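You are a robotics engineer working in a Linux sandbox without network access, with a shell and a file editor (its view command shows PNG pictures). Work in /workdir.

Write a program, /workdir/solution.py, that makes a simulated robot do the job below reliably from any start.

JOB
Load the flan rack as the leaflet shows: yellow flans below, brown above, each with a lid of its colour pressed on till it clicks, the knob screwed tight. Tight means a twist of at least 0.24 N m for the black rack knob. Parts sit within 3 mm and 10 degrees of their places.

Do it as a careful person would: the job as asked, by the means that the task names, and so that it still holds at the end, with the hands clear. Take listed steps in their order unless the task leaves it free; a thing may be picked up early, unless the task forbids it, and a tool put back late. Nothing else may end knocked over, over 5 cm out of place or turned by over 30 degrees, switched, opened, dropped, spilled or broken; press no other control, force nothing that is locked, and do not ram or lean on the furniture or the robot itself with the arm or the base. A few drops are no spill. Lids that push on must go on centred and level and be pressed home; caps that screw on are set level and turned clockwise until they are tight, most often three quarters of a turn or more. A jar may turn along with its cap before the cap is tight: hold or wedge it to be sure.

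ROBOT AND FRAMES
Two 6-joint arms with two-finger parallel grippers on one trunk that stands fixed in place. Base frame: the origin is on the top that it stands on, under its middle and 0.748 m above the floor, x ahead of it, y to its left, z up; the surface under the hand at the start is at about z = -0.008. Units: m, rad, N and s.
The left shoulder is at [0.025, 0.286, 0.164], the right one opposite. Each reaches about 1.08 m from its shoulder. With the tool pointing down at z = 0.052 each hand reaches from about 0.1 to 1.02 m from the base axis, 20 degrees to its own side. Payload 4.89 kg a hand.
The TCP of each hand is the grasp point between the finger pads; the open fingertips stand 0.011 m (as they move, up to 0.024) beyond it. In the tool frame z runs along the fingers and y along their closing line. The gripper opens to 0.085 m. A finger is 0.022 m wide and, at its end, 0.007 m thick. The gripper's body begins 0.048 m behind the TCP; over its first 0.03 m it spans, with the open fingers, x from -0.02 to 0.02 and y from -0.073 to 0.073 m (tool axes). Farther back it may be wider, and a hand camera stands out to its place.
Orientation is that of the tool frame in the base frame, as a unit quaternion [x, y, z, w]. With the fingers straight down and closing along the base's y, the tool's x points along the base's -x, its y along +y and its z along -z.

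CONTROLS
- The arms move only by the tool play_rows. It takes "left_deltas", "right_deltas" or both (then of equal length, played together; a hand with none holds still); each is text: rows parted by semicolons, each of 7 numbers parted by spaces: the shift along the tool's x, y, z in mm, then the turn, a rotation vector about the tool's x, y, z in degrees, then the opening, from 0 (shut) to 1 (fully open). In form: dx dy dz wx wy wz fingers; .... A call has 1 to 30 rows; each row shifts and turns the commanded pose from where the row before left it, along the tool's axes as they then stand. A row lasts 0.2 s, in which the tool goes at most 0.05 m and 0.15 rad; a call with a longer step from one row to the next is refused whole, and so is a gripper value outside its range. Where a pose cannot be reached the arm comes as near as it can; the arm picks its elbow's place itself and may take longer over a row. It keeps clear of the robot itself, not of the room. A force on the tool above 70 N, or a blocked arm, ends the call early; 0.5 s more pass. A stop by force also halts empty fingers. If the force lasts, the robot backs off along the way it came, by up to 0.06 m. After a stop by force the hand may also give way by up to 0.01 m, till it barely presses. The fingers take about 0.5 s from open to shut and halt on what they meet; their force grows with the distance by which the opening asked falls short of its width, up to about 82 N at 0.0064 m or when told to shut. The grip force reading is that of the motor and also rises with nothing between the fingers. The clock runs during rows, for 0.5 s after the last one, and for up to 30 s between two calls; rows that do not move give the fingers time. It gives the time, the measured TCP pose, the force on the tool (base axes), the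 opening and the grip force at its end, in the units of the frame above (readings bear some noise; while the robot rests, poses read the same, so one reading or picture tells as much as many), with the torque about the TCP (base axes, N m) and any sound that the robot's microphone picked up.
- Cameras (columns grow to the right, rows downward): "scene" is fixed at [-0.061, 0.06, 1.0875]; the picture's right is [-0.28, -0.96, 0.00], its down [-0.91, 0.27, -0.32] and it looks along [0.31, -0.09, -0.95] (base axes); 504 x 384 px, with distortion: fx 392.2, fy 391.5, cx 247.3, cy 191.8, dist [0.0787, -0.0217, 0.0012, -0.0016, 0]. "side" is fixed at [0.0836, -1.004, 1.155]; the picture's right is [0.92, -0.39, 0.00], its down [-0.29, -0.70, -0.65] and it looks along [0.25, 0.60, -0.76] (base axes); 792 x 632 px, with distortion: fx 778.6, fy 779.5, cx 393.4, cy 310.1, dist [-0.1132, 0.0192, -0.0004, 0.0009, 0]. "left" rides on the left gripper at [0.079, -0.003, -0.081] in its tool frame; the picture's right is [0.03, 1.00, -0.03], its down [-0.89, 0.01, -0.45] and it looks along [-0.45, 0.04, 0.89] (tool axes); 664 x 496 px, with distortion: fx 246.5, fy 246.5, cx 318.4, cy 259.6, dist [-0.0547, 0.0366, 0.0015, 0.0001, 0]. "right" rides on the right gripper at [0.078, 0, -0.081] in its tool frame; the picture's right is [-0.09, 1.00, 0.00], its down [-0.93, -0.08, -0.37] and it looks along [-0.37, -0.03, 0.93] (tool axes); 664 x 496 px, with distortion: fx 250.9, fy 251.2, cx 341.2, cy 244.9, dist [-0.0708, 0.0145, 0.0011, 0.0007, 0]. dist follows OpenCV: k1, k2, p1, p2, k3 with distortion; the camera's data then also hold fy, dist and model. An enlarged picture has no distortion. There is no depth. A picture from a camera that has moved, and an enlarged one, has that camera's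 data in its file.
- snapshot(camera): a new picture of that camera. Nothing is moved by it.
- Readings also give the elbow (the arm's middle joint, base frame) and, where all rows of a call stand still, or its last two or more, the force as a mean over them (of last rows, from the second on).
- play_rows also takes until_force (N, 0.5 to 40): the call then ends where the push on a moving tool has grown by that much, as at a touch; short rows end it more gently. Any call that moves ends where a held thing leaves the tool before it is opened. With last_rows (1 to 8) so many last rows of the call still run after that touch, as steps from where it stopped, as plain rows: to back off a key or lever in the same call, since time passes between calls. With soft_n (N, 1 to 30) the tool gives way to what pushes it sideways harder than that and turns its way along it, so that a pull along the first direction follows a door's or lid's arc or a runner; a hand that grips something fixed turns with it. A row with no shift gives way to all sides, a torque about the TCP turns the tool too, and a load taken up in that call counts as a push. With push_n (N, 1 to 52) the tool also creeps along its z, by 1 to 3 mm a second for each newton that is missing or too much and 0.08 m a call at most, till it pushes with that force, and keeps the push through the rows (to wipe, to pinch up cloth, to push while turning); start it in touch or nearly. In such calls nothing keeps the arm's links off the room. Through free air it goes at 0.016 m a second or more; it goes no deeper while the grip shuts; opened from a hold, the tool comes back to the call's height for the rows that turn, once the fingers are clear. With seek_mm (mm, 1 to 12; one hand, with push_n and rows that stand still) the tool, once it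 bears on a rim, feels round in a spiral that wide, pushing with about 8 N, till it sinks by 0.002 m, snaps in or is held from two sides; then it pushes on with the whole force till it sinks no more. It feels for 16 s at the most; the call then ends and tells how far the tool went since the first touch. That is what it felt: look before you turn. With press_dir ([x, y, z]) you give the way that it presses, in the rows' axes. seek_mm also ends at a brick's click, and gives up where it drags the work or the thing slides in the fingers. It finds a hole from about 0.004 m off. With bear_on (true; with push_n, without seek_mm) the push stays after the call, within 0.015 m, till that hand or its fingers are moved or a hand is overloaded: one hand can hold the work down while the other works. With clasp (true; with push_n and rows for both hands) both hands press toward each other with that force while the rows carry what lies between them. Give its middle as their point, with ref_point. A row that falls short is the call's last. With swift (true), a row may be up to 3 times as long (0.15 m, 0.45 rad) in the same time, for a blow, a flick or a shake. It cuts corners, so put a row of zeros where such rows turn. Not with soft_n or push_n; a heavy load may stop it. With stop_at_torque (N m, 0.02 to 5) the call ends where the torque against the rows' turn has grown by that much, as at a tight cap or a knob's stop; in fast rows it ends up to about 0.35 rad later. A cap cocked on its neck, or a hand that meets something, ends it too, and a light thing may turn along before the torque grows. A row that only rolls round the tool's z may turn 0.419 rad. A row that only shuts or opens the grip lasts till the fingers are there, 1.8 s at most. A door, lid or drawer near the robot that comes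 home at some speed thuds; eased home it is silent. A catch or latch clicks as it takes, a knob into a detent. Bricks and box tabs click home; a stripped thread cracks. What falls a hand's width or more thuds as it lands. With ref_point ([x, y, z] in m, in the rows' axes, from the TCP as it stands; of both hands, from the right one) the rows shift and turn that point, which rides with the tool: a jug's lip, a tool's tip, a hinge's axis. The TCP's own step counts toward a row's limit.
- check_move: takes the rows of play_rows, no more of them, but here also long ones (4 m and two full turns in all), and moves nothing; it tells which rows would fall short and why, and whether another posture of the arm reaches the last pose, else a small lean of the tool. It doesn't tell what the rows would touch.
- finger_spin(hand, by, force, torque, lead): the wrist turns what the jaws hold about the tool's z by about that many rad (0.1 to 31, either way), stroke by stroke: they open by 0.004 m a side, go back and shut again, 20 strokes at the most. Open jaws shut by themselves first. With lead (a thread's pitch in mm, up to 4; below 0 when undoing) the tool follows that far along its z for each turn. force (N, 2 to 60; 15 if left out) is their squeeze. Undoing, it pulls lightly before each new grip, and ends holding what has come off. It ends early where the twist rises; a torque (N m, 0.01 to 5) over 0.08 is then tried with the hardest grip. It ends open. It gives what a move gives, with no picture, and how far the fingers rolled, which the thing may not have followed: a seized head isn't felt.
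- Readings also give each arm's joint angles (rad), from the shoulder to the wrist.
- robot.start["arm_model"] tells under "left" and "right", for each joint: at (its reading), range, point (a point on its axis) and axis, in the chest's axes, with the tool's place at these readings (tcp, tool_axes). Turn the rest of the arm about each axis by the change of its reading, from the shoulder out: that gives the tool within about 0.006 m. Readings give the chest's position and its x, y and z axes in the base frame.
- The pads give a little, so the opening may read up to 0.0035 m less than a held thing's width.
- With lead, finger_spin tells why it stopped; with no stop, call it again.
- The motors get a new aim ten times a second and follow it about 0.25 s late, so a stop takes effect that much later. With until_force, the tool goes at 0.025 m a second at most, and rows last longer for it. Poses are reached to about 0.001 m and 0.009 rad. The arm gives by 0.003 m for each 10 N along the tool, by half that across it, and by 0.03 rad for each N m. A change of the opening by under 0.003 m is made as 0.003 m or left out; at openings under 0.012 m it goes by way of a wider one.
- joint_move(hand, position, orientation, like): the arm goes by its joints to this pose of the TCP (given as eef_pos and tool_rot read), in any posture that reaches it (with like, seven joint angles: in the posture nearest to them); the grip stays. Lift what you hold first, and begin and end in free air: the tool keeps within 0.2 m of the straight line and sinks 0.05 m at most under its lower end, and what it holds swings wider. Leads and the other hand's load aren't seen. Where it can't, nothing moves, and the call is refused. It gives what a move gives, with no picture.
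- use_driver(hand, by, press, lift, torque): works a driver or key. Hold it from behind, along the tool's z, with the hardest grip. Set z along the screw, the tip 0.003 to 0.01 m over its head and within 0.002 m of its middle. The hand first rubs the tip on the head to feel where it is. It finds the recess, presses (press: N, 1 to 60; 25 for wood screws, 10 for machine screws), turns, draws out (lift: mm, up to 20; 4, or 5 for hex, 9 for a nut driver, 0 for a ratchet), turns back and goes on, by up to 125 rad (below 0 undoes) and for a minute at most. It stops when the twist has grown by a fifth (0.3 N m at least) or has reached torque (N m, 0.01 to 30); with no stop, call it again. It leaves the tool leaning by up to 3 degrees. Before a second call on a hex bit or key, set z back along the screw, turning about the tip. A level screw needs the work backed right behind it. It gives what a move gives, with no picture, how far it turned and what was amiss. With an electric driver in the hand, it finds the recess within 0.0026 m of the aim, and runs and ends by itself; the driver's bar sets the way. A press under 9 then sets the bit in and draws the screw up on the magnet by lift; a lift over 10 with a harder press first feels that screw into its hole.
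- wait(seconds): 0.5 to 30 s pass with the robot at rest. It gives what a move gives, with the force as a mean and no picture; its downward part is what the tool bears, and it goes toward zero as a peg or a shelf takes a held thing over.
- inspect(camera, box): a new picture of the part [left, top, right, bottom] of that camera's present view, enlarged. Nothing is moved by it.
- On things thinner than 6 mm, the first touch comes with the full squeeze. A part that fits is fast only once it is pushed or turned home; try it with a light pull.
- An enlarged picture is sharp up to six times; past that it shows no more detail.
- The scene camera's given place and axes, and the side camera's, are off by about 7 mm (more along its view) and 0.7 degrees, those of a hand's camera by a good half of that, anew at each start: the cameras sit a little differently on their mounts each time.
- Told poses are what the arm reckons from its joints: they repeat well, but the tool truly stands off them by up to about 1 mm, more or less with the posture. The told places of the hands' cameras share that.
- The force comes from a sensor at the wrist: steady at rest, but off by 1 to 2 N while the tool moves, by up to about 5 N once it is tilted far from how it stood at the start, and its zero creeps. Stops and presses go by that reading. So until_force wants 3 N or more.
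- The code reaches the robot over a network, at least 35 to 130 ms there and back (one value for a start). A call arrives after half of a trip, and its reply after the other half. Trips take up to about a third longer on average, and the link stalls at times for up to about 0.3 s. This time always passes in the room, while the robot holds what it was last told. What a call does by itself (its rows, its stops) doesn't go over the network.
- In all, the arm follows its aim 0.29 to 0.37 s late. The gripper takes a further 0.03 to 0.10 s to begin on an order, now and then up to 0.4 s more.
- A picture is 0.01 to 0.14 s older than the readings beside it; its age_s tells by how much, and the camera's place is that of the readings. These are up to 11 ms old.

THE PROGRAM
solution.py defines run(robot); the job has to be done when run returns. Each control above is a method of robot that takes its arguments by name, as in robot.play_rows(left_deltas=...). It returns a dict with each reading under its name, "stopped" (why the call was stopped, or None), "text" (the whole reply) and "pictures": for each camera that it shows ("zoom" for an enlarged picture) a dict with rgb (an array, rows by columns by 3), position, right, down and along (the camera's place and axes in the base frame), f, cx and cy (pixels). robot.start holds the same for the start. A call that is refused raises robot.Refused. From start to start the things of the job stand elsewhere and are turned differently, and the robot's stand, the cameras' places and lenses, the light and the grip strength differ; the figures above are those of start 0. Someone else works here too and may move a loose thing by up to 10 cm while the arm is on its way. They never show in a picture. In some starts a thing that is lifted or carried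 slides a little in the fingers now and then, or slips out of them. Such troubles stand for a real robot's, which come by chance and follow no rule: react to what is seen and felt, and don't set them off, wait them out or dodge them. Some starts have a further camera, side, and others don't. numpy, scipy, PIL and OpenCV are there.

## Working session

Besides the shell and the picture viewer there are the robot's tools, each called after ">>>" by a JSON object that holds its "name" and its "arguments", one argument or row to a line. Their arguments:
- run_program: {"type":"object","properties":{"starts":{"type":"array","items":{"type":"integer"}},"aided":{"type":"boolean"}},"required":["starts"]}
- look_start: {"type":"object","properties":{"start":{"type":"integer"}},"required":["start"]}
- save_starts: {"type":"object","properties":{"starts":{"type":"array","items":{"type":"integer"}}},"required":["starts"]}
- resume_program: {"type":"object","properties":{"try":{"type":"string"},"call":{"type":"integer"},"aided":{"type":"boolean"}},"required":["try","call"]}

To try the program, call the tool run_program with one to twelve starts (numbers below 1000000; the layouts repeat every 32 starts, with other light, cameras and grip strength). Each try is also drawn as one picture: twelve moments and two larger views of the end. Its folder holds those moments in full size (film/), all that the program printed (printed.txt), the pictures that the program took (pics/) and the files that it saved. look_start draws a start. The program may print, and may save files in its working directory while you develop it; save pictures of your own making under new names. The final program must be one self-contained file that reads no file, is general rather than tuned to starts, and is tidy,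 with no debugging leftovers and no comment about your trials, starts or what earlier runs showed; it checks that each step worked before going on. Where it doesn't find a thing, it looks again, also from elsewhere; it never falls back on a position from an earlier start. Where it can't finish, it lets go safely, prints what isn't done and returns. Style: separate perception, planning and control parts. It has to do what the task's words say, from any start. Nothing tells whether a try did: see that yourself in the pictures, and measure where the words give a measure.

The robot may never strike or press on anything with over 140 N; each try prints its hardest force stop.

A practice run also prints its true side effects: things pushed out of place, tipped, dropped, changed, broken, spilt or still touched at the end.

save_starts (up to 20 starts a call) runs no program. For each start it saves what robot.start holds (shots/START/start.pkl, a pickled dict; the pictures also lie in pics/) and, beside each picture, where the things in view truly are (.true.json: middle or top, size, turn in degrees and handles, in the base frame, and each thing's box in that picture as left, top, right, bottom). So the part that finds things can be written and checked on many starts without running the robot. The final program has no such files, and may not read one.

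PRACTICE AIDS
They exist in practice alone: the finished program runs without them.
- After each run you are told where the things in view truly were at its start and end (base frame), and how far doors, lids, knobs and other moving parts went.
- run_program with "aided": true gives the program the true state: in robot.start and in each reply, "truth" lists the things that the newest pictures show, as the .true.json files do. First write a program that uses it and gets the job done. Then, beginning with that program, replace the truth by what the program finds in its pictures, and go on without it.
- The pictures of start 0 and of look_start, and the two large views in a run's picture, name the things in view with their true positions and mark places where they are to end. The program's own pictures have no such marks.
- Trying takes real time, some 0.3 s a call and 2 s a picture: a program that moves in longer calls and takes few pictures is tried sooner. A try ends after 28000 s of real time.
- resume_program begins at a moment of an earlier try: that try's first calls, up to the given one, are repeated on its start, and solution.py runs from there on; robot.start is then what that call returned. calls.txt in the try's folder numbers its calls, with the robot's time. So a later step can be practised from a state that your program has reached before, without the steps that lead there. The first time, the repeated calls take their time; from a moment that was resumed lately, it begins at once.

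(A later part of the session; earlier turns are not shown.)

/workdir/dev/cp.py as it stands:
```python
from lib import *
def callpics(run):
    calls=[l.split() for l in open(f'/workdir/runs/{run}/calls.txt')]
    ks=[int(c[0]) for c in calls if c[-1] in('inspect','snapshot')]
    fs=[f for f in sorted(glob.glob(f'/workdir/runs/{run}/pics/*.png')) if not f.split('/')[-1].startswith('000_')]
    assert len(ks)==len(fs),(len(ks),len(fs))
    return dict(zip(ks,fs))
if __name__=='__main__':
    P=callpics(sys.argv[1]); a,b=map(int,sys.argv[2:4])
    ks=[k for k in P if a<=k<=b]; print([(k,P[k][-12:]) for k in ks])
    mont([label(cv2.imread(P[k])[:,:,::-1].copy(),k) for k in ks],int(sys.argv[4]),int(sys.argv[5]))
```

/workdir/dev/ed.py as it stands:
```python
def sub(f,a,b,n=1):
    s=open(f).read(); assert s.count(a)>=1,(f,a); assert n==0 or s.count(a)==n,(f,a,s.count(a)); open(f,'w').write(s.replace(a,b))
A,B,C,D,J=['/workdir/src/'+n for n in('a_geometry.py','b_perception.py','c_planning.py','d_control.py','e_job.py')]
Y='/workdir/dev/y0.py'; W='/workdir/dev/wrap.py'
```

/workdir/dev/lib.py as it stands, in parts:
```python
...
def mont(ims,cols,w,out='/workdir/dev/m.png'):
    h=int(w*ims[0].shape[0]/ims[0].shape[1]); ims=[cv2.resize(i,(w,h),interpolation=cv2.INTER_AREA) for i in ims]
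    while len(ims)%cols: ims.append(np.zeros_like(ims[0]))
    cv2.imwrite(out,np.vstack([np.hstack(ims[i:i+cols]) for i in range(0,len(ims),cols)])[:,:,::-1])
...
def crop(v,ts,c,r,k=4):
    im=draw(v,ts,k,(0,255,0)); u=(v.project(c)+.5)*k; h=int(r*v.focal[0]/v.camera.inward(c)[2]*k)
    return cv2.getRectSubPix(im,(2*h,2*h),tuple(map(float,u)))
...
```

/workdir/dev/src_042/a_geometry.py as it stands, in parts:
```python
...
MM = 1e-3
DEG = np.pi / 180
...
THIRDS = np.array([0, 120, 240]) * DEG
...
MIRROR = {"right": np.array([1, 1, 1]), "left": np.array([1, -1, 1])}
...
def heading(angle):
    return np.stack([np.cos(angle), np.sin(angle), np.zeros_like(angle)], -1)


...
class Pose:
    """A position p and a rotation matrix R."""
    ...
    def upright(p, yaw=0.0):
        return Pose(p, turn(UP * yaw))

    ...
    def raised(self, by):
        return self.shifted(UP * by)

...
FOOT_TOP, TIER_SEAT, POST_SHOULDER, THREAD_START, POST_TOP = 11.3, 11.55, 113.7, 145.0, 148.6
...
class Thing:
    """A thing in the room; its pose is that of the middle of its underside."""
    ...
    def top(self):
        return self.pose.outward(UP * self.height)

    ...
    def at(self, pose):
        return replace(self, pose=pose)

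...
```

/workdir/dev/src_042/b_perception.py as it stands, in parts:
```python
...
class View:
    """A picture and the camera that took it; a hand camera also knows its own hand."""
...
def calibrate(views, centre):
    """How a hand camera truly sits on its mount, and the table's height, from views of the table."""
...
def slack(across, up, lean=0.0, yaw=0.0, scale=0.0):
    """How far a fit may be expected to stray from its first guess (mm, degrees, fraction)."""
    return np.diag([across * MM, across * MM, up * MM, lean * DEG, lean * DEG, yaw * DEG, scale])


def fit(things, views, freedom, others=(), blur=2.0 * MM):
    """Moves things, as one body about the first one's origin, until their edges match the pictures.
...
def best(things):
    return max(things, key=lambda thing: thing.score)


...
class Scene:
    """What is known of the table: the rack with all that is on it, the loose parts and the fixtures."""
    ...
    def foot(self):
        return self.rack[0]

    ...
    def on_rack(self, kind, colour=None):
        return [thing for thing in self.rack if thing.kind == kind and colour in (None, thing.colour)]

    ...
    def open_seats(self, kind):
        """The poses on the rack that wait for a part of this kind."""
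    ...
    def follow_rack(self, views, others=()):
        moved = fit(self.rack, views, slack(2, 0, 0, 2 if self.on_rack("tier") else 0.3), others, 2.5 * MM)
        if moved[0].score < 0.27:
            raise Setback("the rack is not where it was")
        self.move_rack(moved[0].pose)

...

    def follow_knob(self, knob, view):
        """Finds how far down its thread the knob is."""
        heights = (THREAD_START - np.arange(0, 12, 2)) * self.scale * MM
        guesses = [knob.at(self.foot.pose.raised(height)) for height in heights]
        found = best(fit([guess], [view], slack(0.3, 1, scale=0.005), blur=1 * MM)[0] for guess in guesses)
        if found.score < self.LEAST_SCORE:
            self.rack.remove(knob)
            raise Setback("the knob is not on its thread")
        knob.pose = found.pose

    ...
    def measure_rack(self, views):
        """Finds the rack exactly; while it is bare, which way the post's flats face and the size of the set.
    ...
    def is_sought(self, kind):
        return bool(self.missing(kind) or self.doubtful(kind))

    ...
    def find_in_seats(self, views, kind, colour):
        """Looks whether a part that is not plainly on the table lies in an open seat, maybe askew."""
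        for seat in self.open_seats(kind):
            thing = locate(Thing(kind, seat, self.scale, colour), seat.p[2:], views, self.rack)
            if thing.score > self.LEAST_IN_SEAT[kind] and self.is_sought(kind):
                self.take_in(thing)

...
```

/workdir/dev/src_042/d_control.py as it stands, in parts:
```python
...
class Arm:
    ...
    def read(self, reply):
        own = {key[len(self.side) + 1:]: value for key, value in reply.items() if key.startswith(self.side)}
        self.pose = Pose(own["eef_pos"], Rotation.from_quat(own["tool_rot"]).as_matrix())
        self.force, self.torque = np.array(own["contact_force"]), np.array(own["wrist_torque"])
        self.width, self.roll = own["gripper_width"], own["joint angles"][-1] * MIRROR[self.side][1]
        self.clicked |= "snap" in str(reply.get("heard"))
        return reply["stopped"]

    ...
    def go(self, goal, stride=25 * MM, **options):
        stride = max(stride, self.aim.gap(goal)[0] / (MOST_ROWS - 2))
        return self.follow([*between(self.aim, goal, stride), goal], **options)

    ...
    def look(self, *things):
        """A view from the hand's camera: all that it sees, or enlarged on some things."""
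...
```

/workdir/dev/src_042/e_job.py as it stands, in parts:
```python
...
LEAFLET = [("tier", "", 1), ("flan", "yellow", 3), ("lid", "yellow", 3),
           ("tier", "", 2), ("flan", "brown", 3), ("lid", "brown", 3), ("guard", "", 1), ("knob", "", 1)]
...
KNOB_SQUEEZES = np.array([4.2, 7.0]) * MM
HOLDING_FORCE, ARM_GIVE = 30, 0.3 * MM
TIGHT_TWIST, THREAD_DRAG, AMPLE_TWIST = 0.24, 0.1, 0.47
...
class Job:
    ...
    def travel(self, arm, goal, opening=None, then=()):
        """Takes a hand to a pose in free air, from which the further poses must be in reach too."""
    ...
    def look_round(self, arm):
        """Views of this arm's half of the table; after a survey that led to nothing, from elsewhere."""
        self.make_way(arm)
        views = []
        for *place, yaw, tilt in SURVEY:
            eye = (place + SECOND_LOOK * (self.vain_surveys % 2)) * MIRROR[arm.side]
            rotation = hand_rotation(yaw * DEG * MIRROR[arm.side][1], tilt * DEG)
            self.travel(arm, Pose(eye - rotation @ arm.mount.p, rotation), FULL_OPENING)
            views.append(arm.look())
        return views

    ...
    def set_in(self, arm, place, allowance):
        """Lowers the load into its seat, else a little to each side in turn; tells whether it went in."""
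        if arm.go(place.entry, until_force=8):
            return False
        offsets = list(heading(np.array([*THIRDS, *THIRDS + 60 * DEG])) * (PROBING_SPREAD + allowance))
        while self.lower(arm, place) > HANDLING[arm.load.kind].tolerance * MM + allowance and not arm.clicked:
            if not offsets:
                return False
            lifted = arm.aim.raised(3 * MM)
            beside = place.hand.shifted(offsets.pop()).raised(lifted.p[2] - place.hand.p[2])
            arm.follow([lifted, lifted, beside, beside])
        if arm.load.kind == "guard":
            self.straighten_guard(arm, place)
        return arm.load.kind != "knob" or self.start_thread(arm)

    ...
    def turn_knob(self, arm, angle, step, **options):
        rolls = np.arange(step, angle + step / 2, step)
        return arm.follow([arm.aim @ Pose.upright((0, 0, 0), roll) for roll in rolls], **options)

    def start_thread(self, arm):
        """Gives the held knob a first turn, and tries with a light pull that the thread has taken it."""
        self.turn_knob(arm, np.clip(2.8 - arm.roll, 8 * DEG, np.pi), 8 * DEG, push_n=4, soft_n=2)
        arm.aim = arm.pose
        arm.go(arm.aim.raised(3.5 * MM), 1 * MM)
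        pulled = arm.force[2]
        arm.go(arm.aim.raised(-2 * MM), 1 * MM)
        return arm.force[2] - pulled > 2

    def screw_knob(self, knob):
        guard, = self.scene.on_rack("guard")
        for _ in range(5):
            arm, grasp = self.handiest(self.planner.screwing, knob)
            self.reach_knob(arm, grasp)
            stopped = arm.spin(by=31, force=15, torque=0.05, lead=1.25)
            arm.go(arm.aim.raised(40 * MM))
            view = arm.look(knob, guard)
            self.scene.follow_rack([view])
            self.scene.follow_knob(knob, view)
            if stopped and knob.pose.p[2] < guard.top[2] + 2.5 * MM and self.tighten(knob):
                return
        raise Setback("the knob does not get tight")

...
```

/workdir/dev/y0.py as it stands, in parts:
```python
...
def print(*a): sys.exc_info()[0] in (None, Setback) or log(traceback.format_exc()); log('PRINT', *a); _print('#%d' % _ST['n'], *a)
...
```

View /workdir/dev/m0.png

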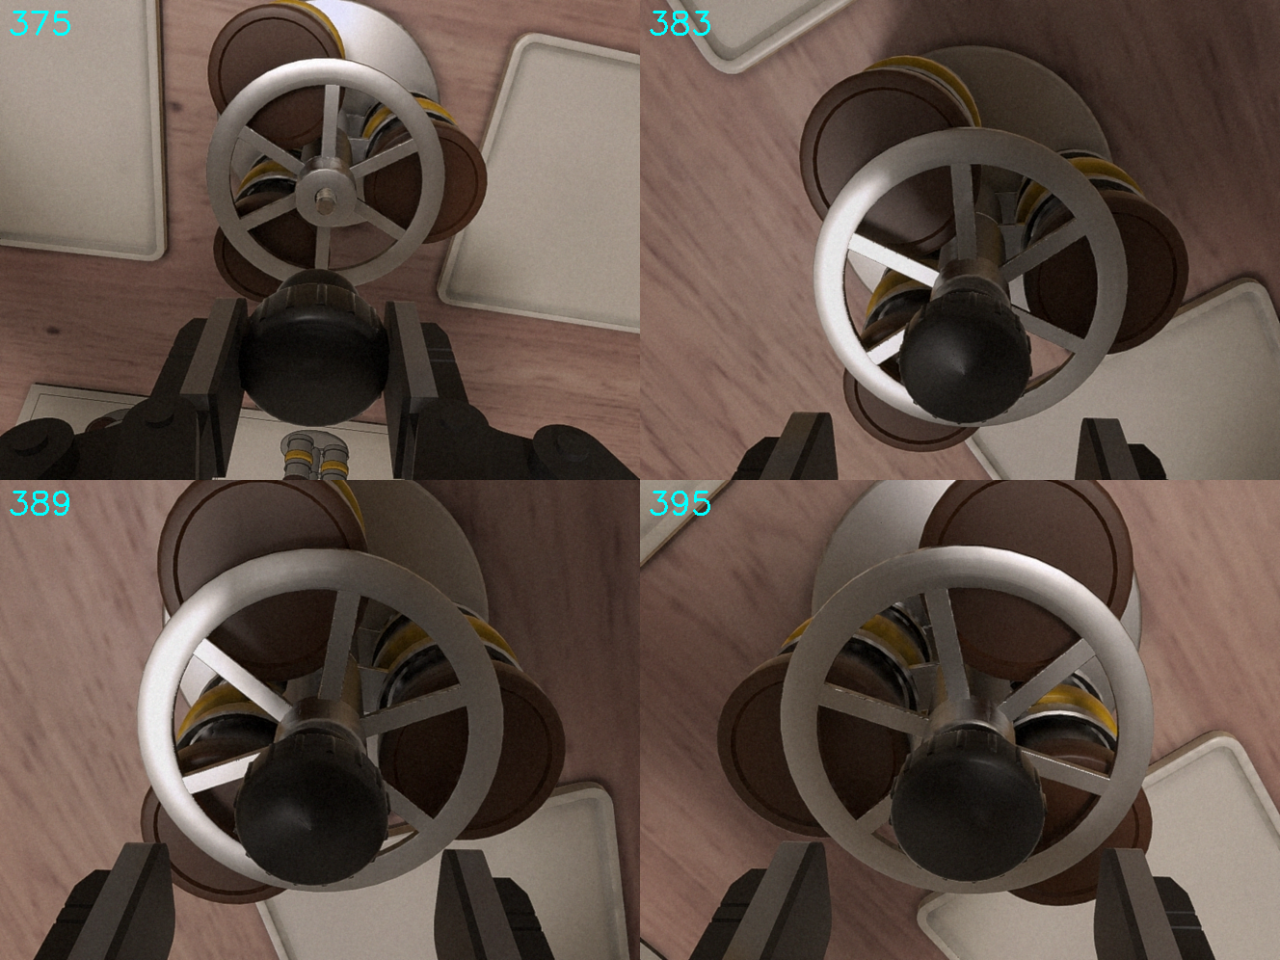

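```bash
cd /workdir; awk '/PICK knob/{p=1} p' runs/041_start22/dev.txt | cut -c1-200 | sed -n 12,40p; sed -n '/^class View/,/^def scan/p' src/b_perception.py | head -130
```

```text
#410 t790  right=3 (387.8 -143.4 47.6 y119.9 t0.0) F [-0.3 -1.5 -0.4] T [ 0.21 -0.04 -0.01] w33.7 g34  
#412 t795  right=16 (174.6 -71.3 249.9 y119.9 t0.0) F [ 0.1 -1.3 -0.9] T [0.2  0.02 0.  ] w33.7 g34  
#413 pic 107 right f561
    held knob moved [ 0.36  0.05 -0.01] turn [-0.03 -0.04 -0.  ] score 0.83
    rack (173.8 -71.4 -4.4 y1.0 l0.0) 0.66
    place (174.3 -71.6 174.6 y119.7 t0.2) op 49 cl 20.0 seat (173.8 -71.4 137.1 y0.0 l0.0) held [-0.5   0.35 37.47]
#414 t799  right=4 until_force=8 (174.4 -71.5 185.3 y119.9 t0.0) F [-0.2 -1.5  1. ] T [ 0.2  -0.02  0.  ] w33.7 g35  
#415 t801  right=9 until_force=4 soft_n=1 (173.7 -71.3 174.1 y119.9 t0.1) F [-2.2 -1.4  0.7] T [ 0.23 -0.05 -0.01] w33.7 g35 STOP<row 8 (right hand): touch ~> 
    lowered to -0.5
#416 t806  right=22 push_n=4 soft_n=2 (173.5 -70.9 173.6 y-56.3 t0.3) F [-0.7 -1.9  2.6] T [ 0.2  -0.01  0.02] w33.7 g34  
#417 t808  right=5 (173.5 -71.0 173.6 y-56.2 t0.3) F [ 0.2 -0.9 -6.6] T [ 0.24 -0.03 -0.01] w33.7 g34  
#418 t810  right=4 (173.6 -70.9 173.6 y-56.1 t0.3) F [-0.4 -2.1 -0.5] T [ 0.22  0.   -0.01] w33.7 g34  
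#419 t811  right=1 (173.6 -70.9 173.6 y-56.1 t0.3) F [-0.3 -0.9 -0.2] T [ 0.12 -0.04  0.  ] w49.3 g0  
#420 t812  right=4 (173.2 -71.3 223.7 y-56.1 t0.3) F [-0.3 -1.4  0.4] T [ 0.19 -0.05 -0.01] w49.3 g0  
#421 pic 108 right f662
    rack (173.8 -71.6 -4.4 y1.3 l0.0) 0.60
    locate knob (173.5 -71.0 136.1 y-175.8 l0.0) moved [-0.42  0.17  0.  ] dyaw 0.0 score 0.77 sc 0.981
#423 t818  right=21 (173.8 -71.3 210.9 y71.7 t0.2) F [-0.5 -1.3  0.3] T [ 0.19 -0.05  0.01] w49.3 g0  
#424 t821  right=9 until_force=5 (173.6 -71.3 171.3 y71.7 t0.2) F [ 0.  -1.6 -0.6] T [0.22 0.02 0.02] w49.3 g0  
#425 t891 finger_spin hand=right by=31 force=15 torque=0.05 lead=1.25 (173.4 -71.3 169.4 y-98.0 t0.9) F [-0.1 -0.9  0.2] T [ 0.14 -0.01 -0.01] w48.0 g0  fingers rolled: 18.675 | strokes: 7
#426 t892  right=3 (173.0 -71.7 209.2 y-98.0 t0.8) F [-0.3 -1.5 -0.3] T [ 0.21 -0.03 -0.02] w48.0 g0  
#427 pic 109 right f749
    rack (172.9 -71.1 -4.4 y0.6 l0.0) 0.57
    knob over guard 3.6
#429 t899  right=27 (173.3 -71.1 207.2 y71.8 t0.3) F [-0.5 -1.4 -0.2] T [ 0.2  -0.07  0.01] w51.3 g0  
#430 t902  right=9 until_force=5 (173.0 -71.1 166.8 y72.3 t0.3) F [-1.5 -1.7  0.4] T [ 0.23 -0.22  0.  ] w51.3 g0  
#431 t976 finger_spin hand=right by=31 force=15 torque=0.05 lead=1.25 (173.0 -72.2 166.2 y68.5 t0.6) F [-0.2 -1.6 -0.6] T [ 0.22 -0.02  0.  ] w47.5 g0 STOP<the twist at the wrist rose to the torque as
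#432 t978  right=3 (172.9 -72.2 206.7 y68.5 t0.7) F [-0.4 -1.  -0.3] T [ 0.14 -0.06 -0.01] w47.5 g0  
#433 pic 110 right f757
class View:
    """A picture and the camera that took it; a hand camera also knows its own hand."""

    def __init__(self, picture, mount_error=Pose(), hand=None, opening=FULL_OPENING):
        axes = np.column_stack([picture["right"], picture["down"], picture["along"]])
        self.told = Pose(picture["position"], Rotation.from_matrix(axes).as_matrix())
        self.picture, self.camera = picture, self.told @ mount_error
        self.rgb = np.ascontiguousarray(picture["rgb"], np.uint8)
        self.size = np.array(self.rgb.shape[1::-1])
        self.focal = np.array([picture["f"], picture.get("fy", picture["f"])])
        self.middle = np.array([picture["cx"], picture["cy"]]) - 0.5
        self.distortion = np.array(picture.get("dist", np.zeros(5)))[:4]
        self.hand, self.opening = hand, opening
        self.tones = cv2.GaussianBlur(np.log(self.rgb.astype(np.float32) + 20), (0, 0), 0.8)

    def remounted(self, mount_error):
        return View(self.picture, mount_error, self.hand, self.opening)

    def project(self, points):
        local = self.camera.inward(points)
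        depth = np.maximum(local[..., 2], 1 * MM)
        x, y = local[..., 0] / depth, local[..., 1] / depth
        k1, k2, p1, p2 = self.distortion
        r2 = x * x + y * y
        radial = 1 + k1 * r2 + k2 * r2 * r2
        bent = np.stack([x * radial + 2 * p1 * x * y + p2 * (r2 + 2 * x * x),
                         y * radial + 2 * p2 * x * y + p1 * (r2 + 2 * y * y)], -1)
        return np.where((r2 < 2)[..., None], bent * self.focal + self.middle, -1e3)

    @cached_property
    def clear(self):
        """The part of the picture that the hand does not cover."""
        mask = np.zeros(self.rgb.shape[:2], np.uint8)
        mask[3:-3, 3:-3] = 255
        if self.hand is not None:
            for box in corners(hand_boxes(self.opening)[:7] + [[-1 * MM], [1 * MM]]):
                local = self.camera.inward(self.hand.outward(box))
                flat = local[:, :2] / np.maximum(local[:, 2:], 1 * MM)
                r2 = np.minimum((flat ** 2).sum(1, keepdims=True), 1)
                pixels = flat * (1 + self.distortion[0] * r2) * self.focal + self.middle
                cv2.fillConvexPoly(mask, cv2.convexHull(pixels.astype(np.int32)), 0)
        return mask

    def sees(self, points, owner=None, others=()):
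        """Which points lie in the picture, hidden neither by the hand nor by the given things."""
        seen = sample(self.clear, self.project(points))[..., 0] > 128
        for thing in [*others, owner] if owner else others:
            seen &= ~hidden_by(thing, points, self.camera.p, thing is owner)
        return seen


def hidden_by(thing, points, eye, own):
    """Which points the thing's solids hide from the eye; a solid does not hide its own edges."""
    start = thing.pose.inward(points)
    ray = thing.pose.inward(eye) - start
    hidden = np.zeros(len(points), bool)
    for x, y, radius, bottom, top in thing.solids:
        offset = start[:, :2] - (x, y)
        enter, leave = np.sort([(z - start[:, 2]) / (ray[:, 2] + 1e-9) for z in (bottom, top)], 0).clip(0, 1)
        nearest = -(offset * ray[:, :2]).sum(1) / np.maximum((ray[:, :2] ** 2).sum(1), 1e-12)
        miss = np.linalg.norm(offset + np.clip(nearest, enter, leave)[:, None] * ray[:, :2], axis=1)
        on_it = (np.linalg.norm(offset, axis=1) < radius + 1.5 * MM) & (start[:, 2] > bottom - 0.5 * MM)
        hidden |= (leave > enter) & (miss < radius + 0.5 * MM) & ~(on_it & own)
    return hidden


def ground_grid(centre, half, step):
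    x, y = (c + np.arange(-round(h / step), round(h / step) + 1) * step
            for c, h in zip(centre[:2], np.broadcast_to(half, 2)))
    return np.stack(np.meshgrid(x, y, [centre[2]]), -1)[:, :, 0]


def track_marks(views, centre):
    """Sight lines (view, mark, xyz in the camera's axes) to marks near the table; zero if unseen."""
    step, window = 0.7 * MM, (31, 31)
    grid = ground_grid(centre, 0.22, step)
    maps = []
    for view in views:
        grey = sample(view.tones, view.project(grid)).mean(2)
        grey -= cv2.GaussianBlur(grey, (0, 0), 5)
        grey /= np.sqrt(cv2.GaussianBlur(grey * grey, (0, 0), 8) + 0.008 ** 2)
        maps.append(np.clip(128 + 50 * grey * view.sees(grid), 0, 255).astype(np.uint8))
    marks = cv2.goodFeaturesToTrack(maps[0], 700, 0.01, 12, blockSize=15)
    if marks is None:
        raise Setback("the table shows no marks to calibrate a camera by")
    sights = np.zeros((len(views), len(marks), 3))
    for view, image, sight in zip(views, maps, sights):
        found, ok, _ = cv2.calcOpticalFlowPyrLK(maps[0], image, marks, None, winSize=window, maxLevel=3)
        for k in np.flatnonzero(ok):
            a, b = (cv2.getRectSubPix(m, window, at[k, 0].tolist()) for m, at in ((maps[0], marks), (image, found)))
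            if b.std() > 5 and cv2.matchTemplate(a, b, cv2.TM_CCOEFF_NORMED)[0, 0] > 0.8:
                sight[k] = unit(view.camera.inward(grid[0, 0] + np.append(found[k, 0], 0) * step))
    return sights[:, sights.any(2).sum(0) >= 3]


def calibrate(views, centre):
    """How a hand camera truly sits on its mount, and the table's height, from views of the table."""
    sights = track_marks(views, centre)
    seen = sights.any(2)
    if seen.shape[1] < 15:
        raise Setback("too few marks on the table to calibrate a camera by")

    def intersect(x):
        cameras = [view.told @ Pose(x[:3], turn(x[3:])) for view in views]
        eyes = np.array([camera.p for camera in cameras])
        rays = np.einsum("vij,vnj->vni", [camera.R for camera in cameras], sights)
        across = (np.eye(3) - rays[..., None] * rays[..., None, :]) * seen[..., None, None]
        marks = np.linalg.solve(across.sum(0), np.einsum("vnij,vj->ni", across, eyes)[..., None])[..., 0]
        return marks, np.einsum("vnij,vnj->vni", across, unit(marks - eyes[:, None]))

    def residuals(x):
        return np.concatenate([intersect(x)[1][seen].ravel() / 1e-3, x[:3] / (10 * MM), x[3:] / DEG])

    x = least_squares(residuals, np.zeros(6), loss="soft_l1", x_scale=1e-3).x
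    x = least_squares(residuals, x, loss="cauchy", x_scale=1e-3).x
    marks, misses = intersect(x)
    heights = marks[np.linalg.norm(misses, axis=2).max(0) < 3e-3, 2]
    if len(heights) < 10:
        raise Setback("the views of a hand camera do not agree")
    close = np.abs(heights - heights[:, None]) < 1 * MM
    return Pose(x[:3], turn(x[3:])), np.median(heights[close[close.sum(1).argmax()]])


def edge_directions(views, grid, step, contrast=0.04):
    """Mean over the views of the edges' doubled directions, laid onto a level grid."""
    total, count = np.zeros((*grid.shape[:2], 2), np.float32), np.zeros(grid.shape[:2], np.float32)
    for view in views:
        cell = step * view.focal[0] / max(view.camera.p[2] - grid[0, 0, 2], 0.03)
        pixels = view.project(grid)
        tones = sample(cv2.GaussianBlur(view.tones, (0, 0), 0.5 * cell), pixels)
```

```bash
cd /workdir; sed -n '/^def edge_hits/,/^def colour_of/p' src/b_perception.py; grep -n -i "knob" src/a_geometry.py
```

```text
def edge_hits(view, thing, others, reach):
    """The picture's edges near the thing's visible ones.

    For each visible edge sample: how it moves across the sight line as the thing shifts, turns and
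    grows, and the offsets and strengths of the picture's edges along that way. Also the pixel's size.
    """
    shape, pose = thing.shape_from(view.camera.p), thing.pose
    points, tangents = pose.outward(shape.points * thing.scale), shape.tangents @ pose.R.T
    rays = points - view.camera.p
    pixel = np.linalg.norm(rays.mean(0)) / view.focal[0]
    seen = ((rays @ pose.R * shape.facing).sum(1) <= 0) & view.sees(points, thing, others)
    if seen.sum() < 8:
        return None
    points, tangents, normals = points[seen], tangents[seen], unit(np.cross(rays, tangents))[seen]
    step = max(0.7 * pixel, 0.1 * MM)
    offsets = np.arange(-int(reach / step) - 4, int(reach / step) + 5) * step
    probes = points[:, None] + normals[:, None] * offsets[:, None]
    profile = np.mean([sample(view.tones, view.project(probes + tangents[:, None] * k * step))
                       for k in (-2, 0, 2)], 0)
    slope = np.linalg.norm(gaussian_filter1d(profile, 1.0, axis=1, order=1), axis=2)
    before, here, after = slope[:, :-2], slope[:, 1:-1], slope[:, 2:]
    peak = (here > before) & (here >= after)
    between = peak * 0.5 * (after - before) / np.maximum(2 * here - before - after, 1e-9)
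    strength = peak * here ** 2 / (here ** 2 + 0.02 ** 2) * np.sqrt(here / (slope.max(1, keepdims=True) + 1e-9))
    arms = points - pose.p
    motion = np.column_stack([normals, np.cross(arms, normals), (arms * normals).sum(1)])
    return motion, offsets[1:-1] + between * step, strength, pixel


def slack(across, up, lean=0.0, yaw=0.0, scale=0.0):
    """How far a fit may be expected to stray from its first guess (mm, degrees, fraction)."""
    return np.diag([across * MM, across * MM, up * MM, lean * DEG, lean * DEG, yaw * DEG, scale])


def fit(things, views, freedom, others=(), blur=2.0 * MM):
    """Moves things, as one body about the first one's origin, until their edges match the pictures.

    The columns of freedom are the ways it may move. The score tells how much of the edges is found.
    """
    strayed, score = np.zeros(freedom.shape[1]), 0.0
    for width in np.geomspace(blur, 0.25 * MM, 5):
        origin = things[0].pose.p
        hits = []
        for view, thing in product(views, things):
            hit = edge_hits(view, thing, [t for t in (*things, *others) if t is not thing], 2.5 * width + 0.5 * MM)
            if hit:
                lever, motion = thing.pose.p - origin, hit[0]
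                motion[:, 3:] += np.column_stack([np.cross(lever, motion[:, :3]), motion[:, :3] @ lever])
                hits.append((motion @ freedom, *hit[1:]))
        if not hits:
            break
        step = np.zeros_like(strayed)
        for _ in range(8):
            stiffness, pull, found = np.eye(len(step)), -strayed, []
            for motion, offsets, strength, pixel in hits:
                spread = max(width, 0.8 * pixel)
                match = strength * np.exp(-0.5 * ((offsets - (motion @ step)[:, None]) / spread) ** 2)
                total = match.sum(1)
                weight = 0.1 / (total + 0.2) / spread ** 2
                stiffness = stiffness + motion.T @ (motion * (total * weight)[:, None])
                pull = pull + motion.T @ ((match * offsets).sum(1) * weight)
                found.append(match.max(1))
            step = np.linalg.solve(stiffness, pull)
        strayed, change, score = strayed + step, freedom @ step, np.concatenate(found).mean()
        shift, twist, growth = change[:3], change[3:6], change[6]
        things = [replace(t, pose=t.pose.shifted((t.pose.p - origin) * growth).turned(twist, origin).shifted(shift),
                          scale=t.scale * (1 + growth)) for t in things]
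    return [replace(t, score=score) for t in things]


def steep_views(views, thing):
    return [view for view in views if unit(view.camera.p - thing.pose.p)[2] > 0.5]


def best(things):
    return max(things, key=lambda thing: thing.score)


def locate(thing, levels, views, others):
    """The thing as found near its last known pose: flat at one of the levels, unless it clearly leans."""
    guesses = []
    for level in levels:
        guess = thing.at(thing.pose.levelled(level))
        match, = scan(views, thing.kind, guess.pose.p, thing.radius + 10 * MM, 1 * MM, thing.scale)
        twist = wrap(match.pose.yaw - guess.pose.yaw, thing.shape.period) if thing.shape.period else 0.0
        guesses += [guess, thing.at(Pose.upright(match.pose.p, guess.pose.yaw + twist))]
    flat = best(fit([guess], views, slack(1.5, 1, 0, 3), others, 1.5 * MM)[0] for guess in guesses)
    leaning = best(fit([guess], views, slack(4, 4, 8, 3), others, 3 * MM)[0] for guess in (thing, flat))
    rise = min(levels - flat.pose.p[2], key=abs)
    on_rim = flat.pose.p[2] + rise > levels.min() + (TRAY_FLOOR + 1) * MM
    if leaning.pose.lean > 3.5 * DEG and leaning.score > flat.score + (0.01 if on_rim else 0.1):
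        return leaning
    sight = np.mean([unit(view.camera.p - flat.top) for view in views], 0)
    flat = flat.at(flat.pose.shifted(sight / sight[2] * rise))
    return fit([flat], views, slack(1.5, 0, 0, 3, 0.01), others, 1 * MM)[0]


def locate_freely(thing, views, others):
    """The thing as found near its last known pose, whichever way up it lies."""
    guesses = [thing.at(thing.pose.shifted(by * 5 * MM)) for by in (0, UP, *heading(THIRDS))]
    found = best(fit([guess], views, slack(4, 3, 8, 8), others, 3 * MM)[0] for guess in guesses)
    return fit([found], views, slack(2, 2, 4, 4), others, 1.5 * MM)[0]


def locate_held(thing, view, others):
    """The thing in the hand; it has slid or tipped in the fingers only if that matches clearly better."""
    still, = fit([thing], [view], slack(0.8, 0.1, 0.5, 1), others, 1 * MM)
    guesses = [thing.at(thing.pose.shifted(view.hand.R[:, 2] * slide * MM)) for slide in (0, -4, 4, 8)]
    slid, tipped = (best(fit([guess], [view], slack(3, 3, lean, 3), others, 2.5 * MM)[0] for guess in guesses)
                    for lean in (0, 5))
    return max((still, 0), (slid, 0.04), (tipped, 0.1), key=lambda option: option[0].score - option[1])[0]


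def colour_of(thing, views):
1:"""Loads the flan rack: two tiers of lidded flans, the spoked guard and the knob."""
199:GUARD_HEIGHT, KNOB_HEIGHT = 17.3, 28.5
237:    "knob": Shape([circle(16.45, KNOB_HEIGHT - 1.4, FAR_SIDE, spacing=1.0), circle(16.5, 17, NEAR_SIDE, spacing=1.0),
239:                  [(0, 0, 11, 0, 17), (0, 0, 16.9, 17, KNOB_HEIGHT)]),
252:    "knob": ([(11.0, 0.2, 11.0, 16.4), (16.6, 17, 16.6, KNOB_HEIGHT - 1)], [], [], (80, 180)),
```

```bash
cd /workdir/dev; export OMP_NUM_THREADS=1 OPENBLAS_NUM_THREADS=1; cat ../runs/042_start2018/pics/441_zoom.json; cat > t81.py <<'E'
from cp import *
import os
run='042_start2018'; P=callpics(run)
def pic(f):
    j=json.load(open(f[:-4]+'.json')); j['rgb']=cv2.imread(f)[:,:,::-1]; return j
ks=sorted(P); cal={}
for side,kk in (('right',ks[:5]),('left',ks[5:10])):
    print([P[k][-13:] for k in kk])
    cal[side]=calibrate([View(pic(P[k])) for k in kk],np.array([.33,-.14,0])*MIRROR[side]); print(side,cal[side][0].p/MM,cal[side][1]/MM)
E
python t81.py; python - <<'E'
import re,glob
rows=[]
for f in sorted(glob.glob('/workdir/runs/0[234]*/dev.txt')):
    L=[l for l in open(f) if l.startswith('#') and ' F [' in l]
    for i,l in enumerate(L[:-3]):
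        if 'push_n=4 soft' in l:
            z=lambda l:float(re.search(r'\(\S+ \S+ (\S+) y',l)[1]); F=lambda l:float(re.search(r'F \[([^\]]*)\]',l)[1].split()[2])
            rows.append((round(F(L[i+2])-F(L[i+1]),1),f.split('/')[-2],re.search(r'(?:right|left)=(\d+)',l)[1],[F(L[i+k]) for k in (-2,0,1,2,3)],[round(z(L[i+k])-z(L[i]),1) for k in (-1,1,2,3)]))
rows.sort(); print(len(rows))
for r in rows[:14]+rows[-3:]: print(r)
E
```

```text
{"position": [0.209, -0.1618, 0.2955], "right": [-0.7387, 0.6731, 0.0337], "down": [0.5982, 0.6319, 0.4928], "along": [0.3104, 0.3842, -0.8695], "f": 720.3, "cx": 382.0, "cy": 357.0, "age_s": 0.046}['008_right.png', '012_right.png', '015_right.png', '019_right.png', '023_right.png']
right [ 0.1   5.87 -3.77] -3.2087908650078347
['/029_left.png', '/032_left.png', '/036_left.png', '/040_left.png', '/044_left.png']
left [-1.54  3.36 -5.39] -3.753514077941806
72
(0.2, '021_start12', '22', [0.0, 2.4, -0.5, -0.3, -1.2], [0.7, 0.0, 0.0, 50.3])
(0.2, '021_start2', '16', [0.1, 5.8, -0.1, 0.1, -0.7], [0.3, 0.0, -0.1, 49.6])
(0.3, '020_start0', '8', [0.1, 3.3, -0.2, 0.1, -1.0], [3.8, 0.0, 0.0, 50.6])
(0.7, '021_start1', '22', [-0.5, 3.1, -2.1, -1.4, -1.0], [0.6, 0.1, 0.1, 50.0])
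(2.5, '038_start8', '19', [-0.8, 4.0, -2.8, -0.3, -0.7], [0.5, 0.0, 0.0, -0.4])
(2.6, '030_start16', '7', [0.4, 2.9, -4.6, -2.0, -0.1], [0.5, 0.0, 0.0, 0.0])
(2.9, '028_start31', '22', [0.5, 3.4, -5.7, -2.8, 0.6], [0.8, 0.0, 0.0, 0.0])
(3.3, '037_start56', '22', [0.5, 3.3, -6.2, -2.9, 0.4], [0.6, 0.1, 0.1, 0.1])
(3.4, '030_start0', '17', [0.2, 3.9, -5.6, -2.2, 0.8], [0.4, 0.0, 0.0, 0.3])
(4.0, '028_start20', '13', [-0.8, 3.0, -5.1, -1.1, -0.2], [0.2, 0.0, 0.0, 0.0])
(4.2, '037_start63', '16', [0.4, 3.8, -6.5, -2.3, 0.3], [0.5, 0.1, 0.0, 0.2])
(4.3, '030_start54', '16', [-0.1, 4.5, -4.2, 0.1, 0.5], [0.3, 0.2, 0.0, -0.1])
(4.4, '034_start41', '15', [-0.5, 2.8, -4.3, 0.1, -0.4], [0.4, 0.0, 0.0, -0.1])
(4.5, '033_start43', '22', [0.4, 2.5, -5.5, -1.0, -1.2], [0.8, 0.0, 0.0, 0.0])
(6.2, '034_start44', '22', [0.4, 4.5, -8.1, -1.9, 0.6], [3.8, 0.1, 0.0, 0.9])
(6.2, '037_start48', '7', [-0.5, 3.1, -5.9, 0.3, 0.1], [0.2, 0.0, 0.0, 0.0])
(6.4, '028_start25', '22', [0.2, 3.9, -5.7, 0.7, 1.1], [0.5, 0.1, 0.0, 0.0])
```

```bash
cd /workdir/dev; export OMP_NUM_THREADS=1 OPENBLAS_NUM_THREADS=1; sed -n 236,240p ../src/a_geometry.py; cat >> t81.py <<'E'
sc=Scene(); sc.table=-3.5*MM; s=1.02
f=Thing('foot',Pose.upright([.267,-.108,sc.table],87*DEG),s); sc.rack=[f,replace(f,kind='post')]
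V=[View(pic(P[k]),cal['left'][0]) for k in ks[10:16] if 'zoom' in P[k]]
sc.measure_rack(V); print('scale',sc.scale,ps(sc.foot.pose))
for kind,col,n in LEAFLET:
    for seat in sc.open_seats(kind): sc.rack.append(Thing(kind,seat,sc.scale,col))
knob=sc.rack[-1]; ims=[]
for k in (383,389,395):
    v=View(pic(P[k]),cal['right'][0]); sc.follow_rack([v]); print(k,ps(sc.foot.pose))
    hs=(THREAD_START-np.arange(0,12,2))*sc.scale*MM
    for sl in (slack(.3,1,scale=.005),slack(1,1,scale=.01)):
        r=[fit([knob.at(sc.foot.pose.raised(h))],[v],sl,blur=1*MM)[0] for h in hs]
        print('  ',[(round(float(t.score),2),round(float((t.pose.p[2]-sc.rack[-2].top[2])/MM),1)) for t in r])
        ims.append(crop(v,[best(r),sc.rack[-2]],knob.centre,.035,2))
k0=[k for k in ks if k>395]; V=[View(pic(P[k]),cal['left'][0]) for k in k0[10:16] if 'zoom' in P[k]]; print(len(V))
sc.rack.pop(); sc.follow_rack(V)
for h in hs:
    t,=fit([knob.at(sc.foot.pose.raised(h))],V,slack(.3,1,scale=.005),blur=1*MM); print(round(t.score,2),(t.pose.p[2]-sc.rack[-1].top[2])/MM)
mont(ims,2,480)
E
python t81.py; grep -h -B1 "knob over" ../runs/0[34]*/dev.txt | grep -c over
```

```text
                   [(0, 0, 12, 0, GUARD_HEIGHT), (0, 0, 50, 0, 3)], 60 * DEG),
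    "knob": Shape([circle(16.45, KNOB_HEIGHT - 1.4, FAR_SIDE, spacing=1.0), circle(16.5, 17, NEAR_SIDE, spacing=1.0),
                   circle(11.0, 0.2, NEAR_SIDE)],
                  [(0, 0, 11, 0, 17), (0, 0, 16.9, 17, KNOB_HEIGHT)]),
    "tray": Shape(rectangle(290, 192, TRAY_RIM, 15), period=np.pi),
['008_right.png', '012_right.png', '015_right.png', '019_right.png', '023_right.png']
right [ 0.1   5.87 -3.77] -3.2087908650078347
['/029_left.png', '/032_left.png', '/036_left.png', '/040_left.png', '/044_left.png']
left [-1.54  3.36 -5.39] -3.753514077941806
scale 1.0239902911956884 (266.4 -107.6 -3.5 y-33.4 l0.0)
383 (268.3 -107.7 -3.5 y-33.5 l0.0)
   [(0.72, 8.8), (0.71, 8.2), (0.28, 5.6), (0.26, 2.1), (0.28, 0.1), (0.32, -2.3)]
   [(0.74, 8.6), (0.72, 7.2), (0.7, 5.8), (0.34, 2.7), (0.31, 0.2), (0.38, -2.0)]
389 (269.1 -108.2 -3.5 y-32.3 l0.0)
   [(0.38, 8.1), (0.38, 5.4), (0.4, 4.4), (0.36, 3.3), (0.32, 0.6), (0.34, -1.9)]
   [(0.79, 7.3), (0.79, 5.9), (0.78, 4.6), (0.76, 3.2), (0.74, 1.9), (0.34, -1.7)]
395 (268.8 -108.0 -3.5 y-32.8 l0.0)
   [(0.35, 7.9), (0.35, 6.3), (0.32, 3.1), (0.36, 1.7), (0.35, 0.6), (0.29, -1.6)]
   [(0.34, 8.0), (0.36, 6.3), (0.72, 3.2), (0.73, 1.8), (0.72, 0.5), (0.71, -0.9)]
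5
0.21 9.820357813146051
0.62 2.1408505949913335
0.63 2.088364475628157
0.63 2.035976416038393
0.63 1.99361429607689
0.63 1.9578104957352627
146
```

View /workdir/dev/m.png

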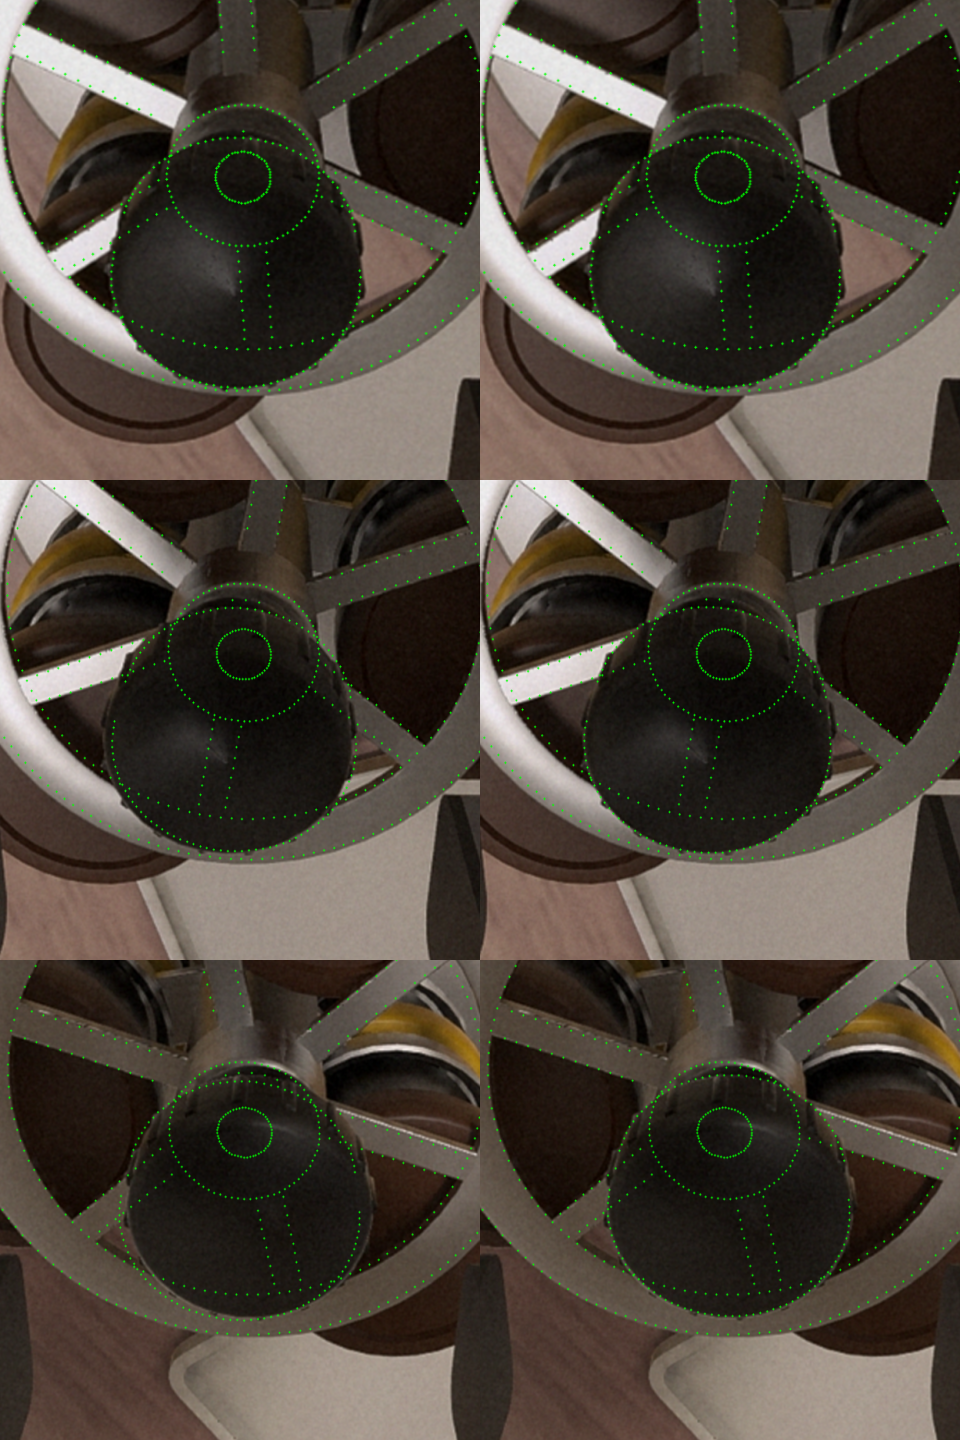

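```bash
cd /workdir/dev; export OMP_NUM_THREADS=1 OPENBLAS_NUM_THREADS=1; python - <<'E'
from ed import *
sub(B,'''    def follow_knob(self, knob, view):
        """Finds how far down its thread the knob is."""
        heights = (THREAD_START - np.arange(0, 12, 2)) * self.scale * MM
        guesses = [knob.at(self.foot.pose.raised(height)) for height in heights]
        found = best(fit([guess], [view], slack(0.3, 1, scale=0.005), blur=1 * MM)[0] for guess in guesses)
''','''    def knob_on_thread(self, views):
        """The knob where it matches best along its thread; as it has play there, views from two sides are needed."""
        heights = (THREAD_START - np.arange(0, 12, 2)) * self.scale * MM
        guesses = [Thing("knob", self.foot.pose.raised(height), self.scale) for height in heights]
        return best(fit([guess], views, slack(1, 1.5, scale=0.005), blur=1.5 * MM)[0] for guess in guesses)

    def follow_knob(self, knob, views):
        found = self.knob_on_thread(views)
''')
sub(B,'''            if thing.score > self.LEAST_IN_SEAT[kind] and self.is_sought(kind):
''','''            if kind == "knob":
                thing = best([thing, self.knob_on_thread(views)])
            if thing.score > self.LEAST_IN_SEAT[kind] and self.is_sought(kind):
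''')
sub(J,'''            view = arm.look(knob, guard)
            self.scene.follow_rack([view])
            self.scene.follow_knob(knob, view)
''','''            views = []
            for roll in (70 * DEG, -50 * DEG):
                self.travel(arm, grasp.entry @ Pose.upright((0, 0, 0), roll))
                views.append(arm.look(knob, guard))
            self.scene.follow_rack(views)
            self.scene.follow_knob(knob, views)
''')
s=open(J).read(); a=s.index('    def start_thread('); b=s.index('    def screw_knob(')
s=s[:a]+'''    def start_thread(self, arm, free_force):
        """Gives the held knob a first turn and eases it up; the thread has taken it if the rack begins to pull."""
        self.turn_knob(arm, np.clip(2.8 - arm.roll, 8 * DEG, np.pi), 8 * DEG, push_n=4, soft_n=2)
        arm.aim = arm.pose
        for _ in range(12):
            arm.go(arm.aim.raised(1 * MM))
            if free_force - arm.force[2] > TRIAL_PULL:
                arm.go(arm.aim.raised(-1.5 * MM))
                return True
        return False

'''+s[b:]
open(J,'w').write(s)
sub(J,'''        offsets = list(heading(np.array([*THIRDS''','''        free_force = arm.force[2]
        offsets = list(heading(np.array([*THIRDS''')
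sub(J,'self.start_thread(arm)','self.start_thread(arm, free_force)')
sub(J,'HOLDING_FORCE, ARM_GIVE = 30, 0.3 * MM','HOLDING_FORCE, TESTING_PULL, ARM_GIVE = 30, 3, 0.3 * MM')
sub(J,'TRIAL_PULL','TESTING_PULL')
E
cat > t82.py <<'E'
from cp import *
def pic(f):
    j=json.load(open(f[:-4]+'.json')); j['rgb']=cv2.imread(f)[:,:,::-1]; return j
run='042_start2018'; P=callpics(run); ks=sorted(P); cal={}
for side,kk in (('right',ks[:5]),('left',ks[5:10])): cal[side]=calibrate([View(pic(P[k])) for k in kk],np.array([.33,-.14,0])*MIRROR[side])
sc=Scene(); sc.table=-3.5*MM; f=Thing('foot',Pose.upright([.268,-.108,sc.table],-33*DEG),1.024); sc.rack=[f,replace(f,kind='post')]
for kind,col,n in LEAFLET[:-1]:
    for seat in sc.open_seats(kind): sc.rack.append(Thing(kind,seat,sc.scale,col))
def show(tag,V):
    sc.follow_rack(V); t=sc.knob_on_thread(V); print(tag,'%.2f'%t.score,(t.pose.p-sc.on_rack('guard')[0].top)/MM)
R=lambda *k:[View(pic(P[i]),cal['right'][0]) for i in k]
show('no knob',R(360)); show('no knob',R(360,375)); show('395',R(395))
k0=[k for k in ks if k>395]; V=[View(pic(P[k]),cal['left'][0]) for k in k0[10:16] if 'zoom' in P[k]]; show('survey',V)
sc.find_in_seats(V,'knob',''); print([str(t) for t in sc.rack[-2:]],sc.loose)
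E
python t82.py; python - <<'E'
import re,glob
rows=[]
for f in sorted(glob.glob('/workdir/runs/0[34]*/dev.txt')):
    L=[l for l in open(f) if l.startswith('#') and ' F [' in l]
    for i,l in enumerate(L[:-3]):
        if 'push_n=4 soft' in l:
            z=lambda l:float(re.search(r'\(\S+ \S+ (\S+) y',l)[1]); F=lambda l:float(re.search(r'F \[([^\]]*)\]',l)[1].split()[2])
            k=max(j for j in range(i) if 'until_force=8' in L[j])
            rows.append((round(z(L[i+1])-z(L[i]),1),round(F(L[k])-F(L[i+1]),1),F(L[k])))
rows.sort(); print('rise, pull, free:',rows[-12:]); print(sorted(r[1] for r in rows)); print(min(r[2] for r in rows),max(r[2] for r in rows))
E
```

```text
no knob 0.23 [-1.11  0.5   0.38]
no knob 0.26 [ 0.35 -0.24 -1.02]
395 0.73 [-1.87  0.37  1.75]
survey 0.65 [-1.23  0.88  2.02]
['guard', 'knob'] []
rise, pull, free: [(0.1, 6.0, -0.3), (0.1, 6.0, 0.0), (0.1, 6.1, -0.4), (0.1, 6.2, -0.2), (0.1, 6.6, 0.8), (0.1, 6.7, 0.5), (0.1, 6.9, 0.4), (0.1, 7.7, 0.6), (0.1, 8.5, 0.4), (0.1, 8.9, 0.3), (0.2, 4.1, -0.1), (0.3, 8.6, 1.0)]
[2.0, 2.0, 3.1, 3.8, 4.1, 4.2, 4.6, 4.9, 5.0, 5.1, 5.1, 5.2, 5.3, 5.4, 5.4, 5.5, 5.5, 5.6, 5.6, 5.7, 5.8, 5.8, 5.8, 5.9, 5.9, 5.9, 5.9, 5.9, 6.0, 6.0, 6.0, 6.0, 6.1, 6.1, 6.2, 6.3, 6.3, 6.4, 6.5, 6.6, 6.6, 6.7, 6.7, 6.9, 7.6, 7.7, 8.5, 8.6, 8.8, 8.9, 9.0, 9.1, 10.7]
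-1.6 1.8
```

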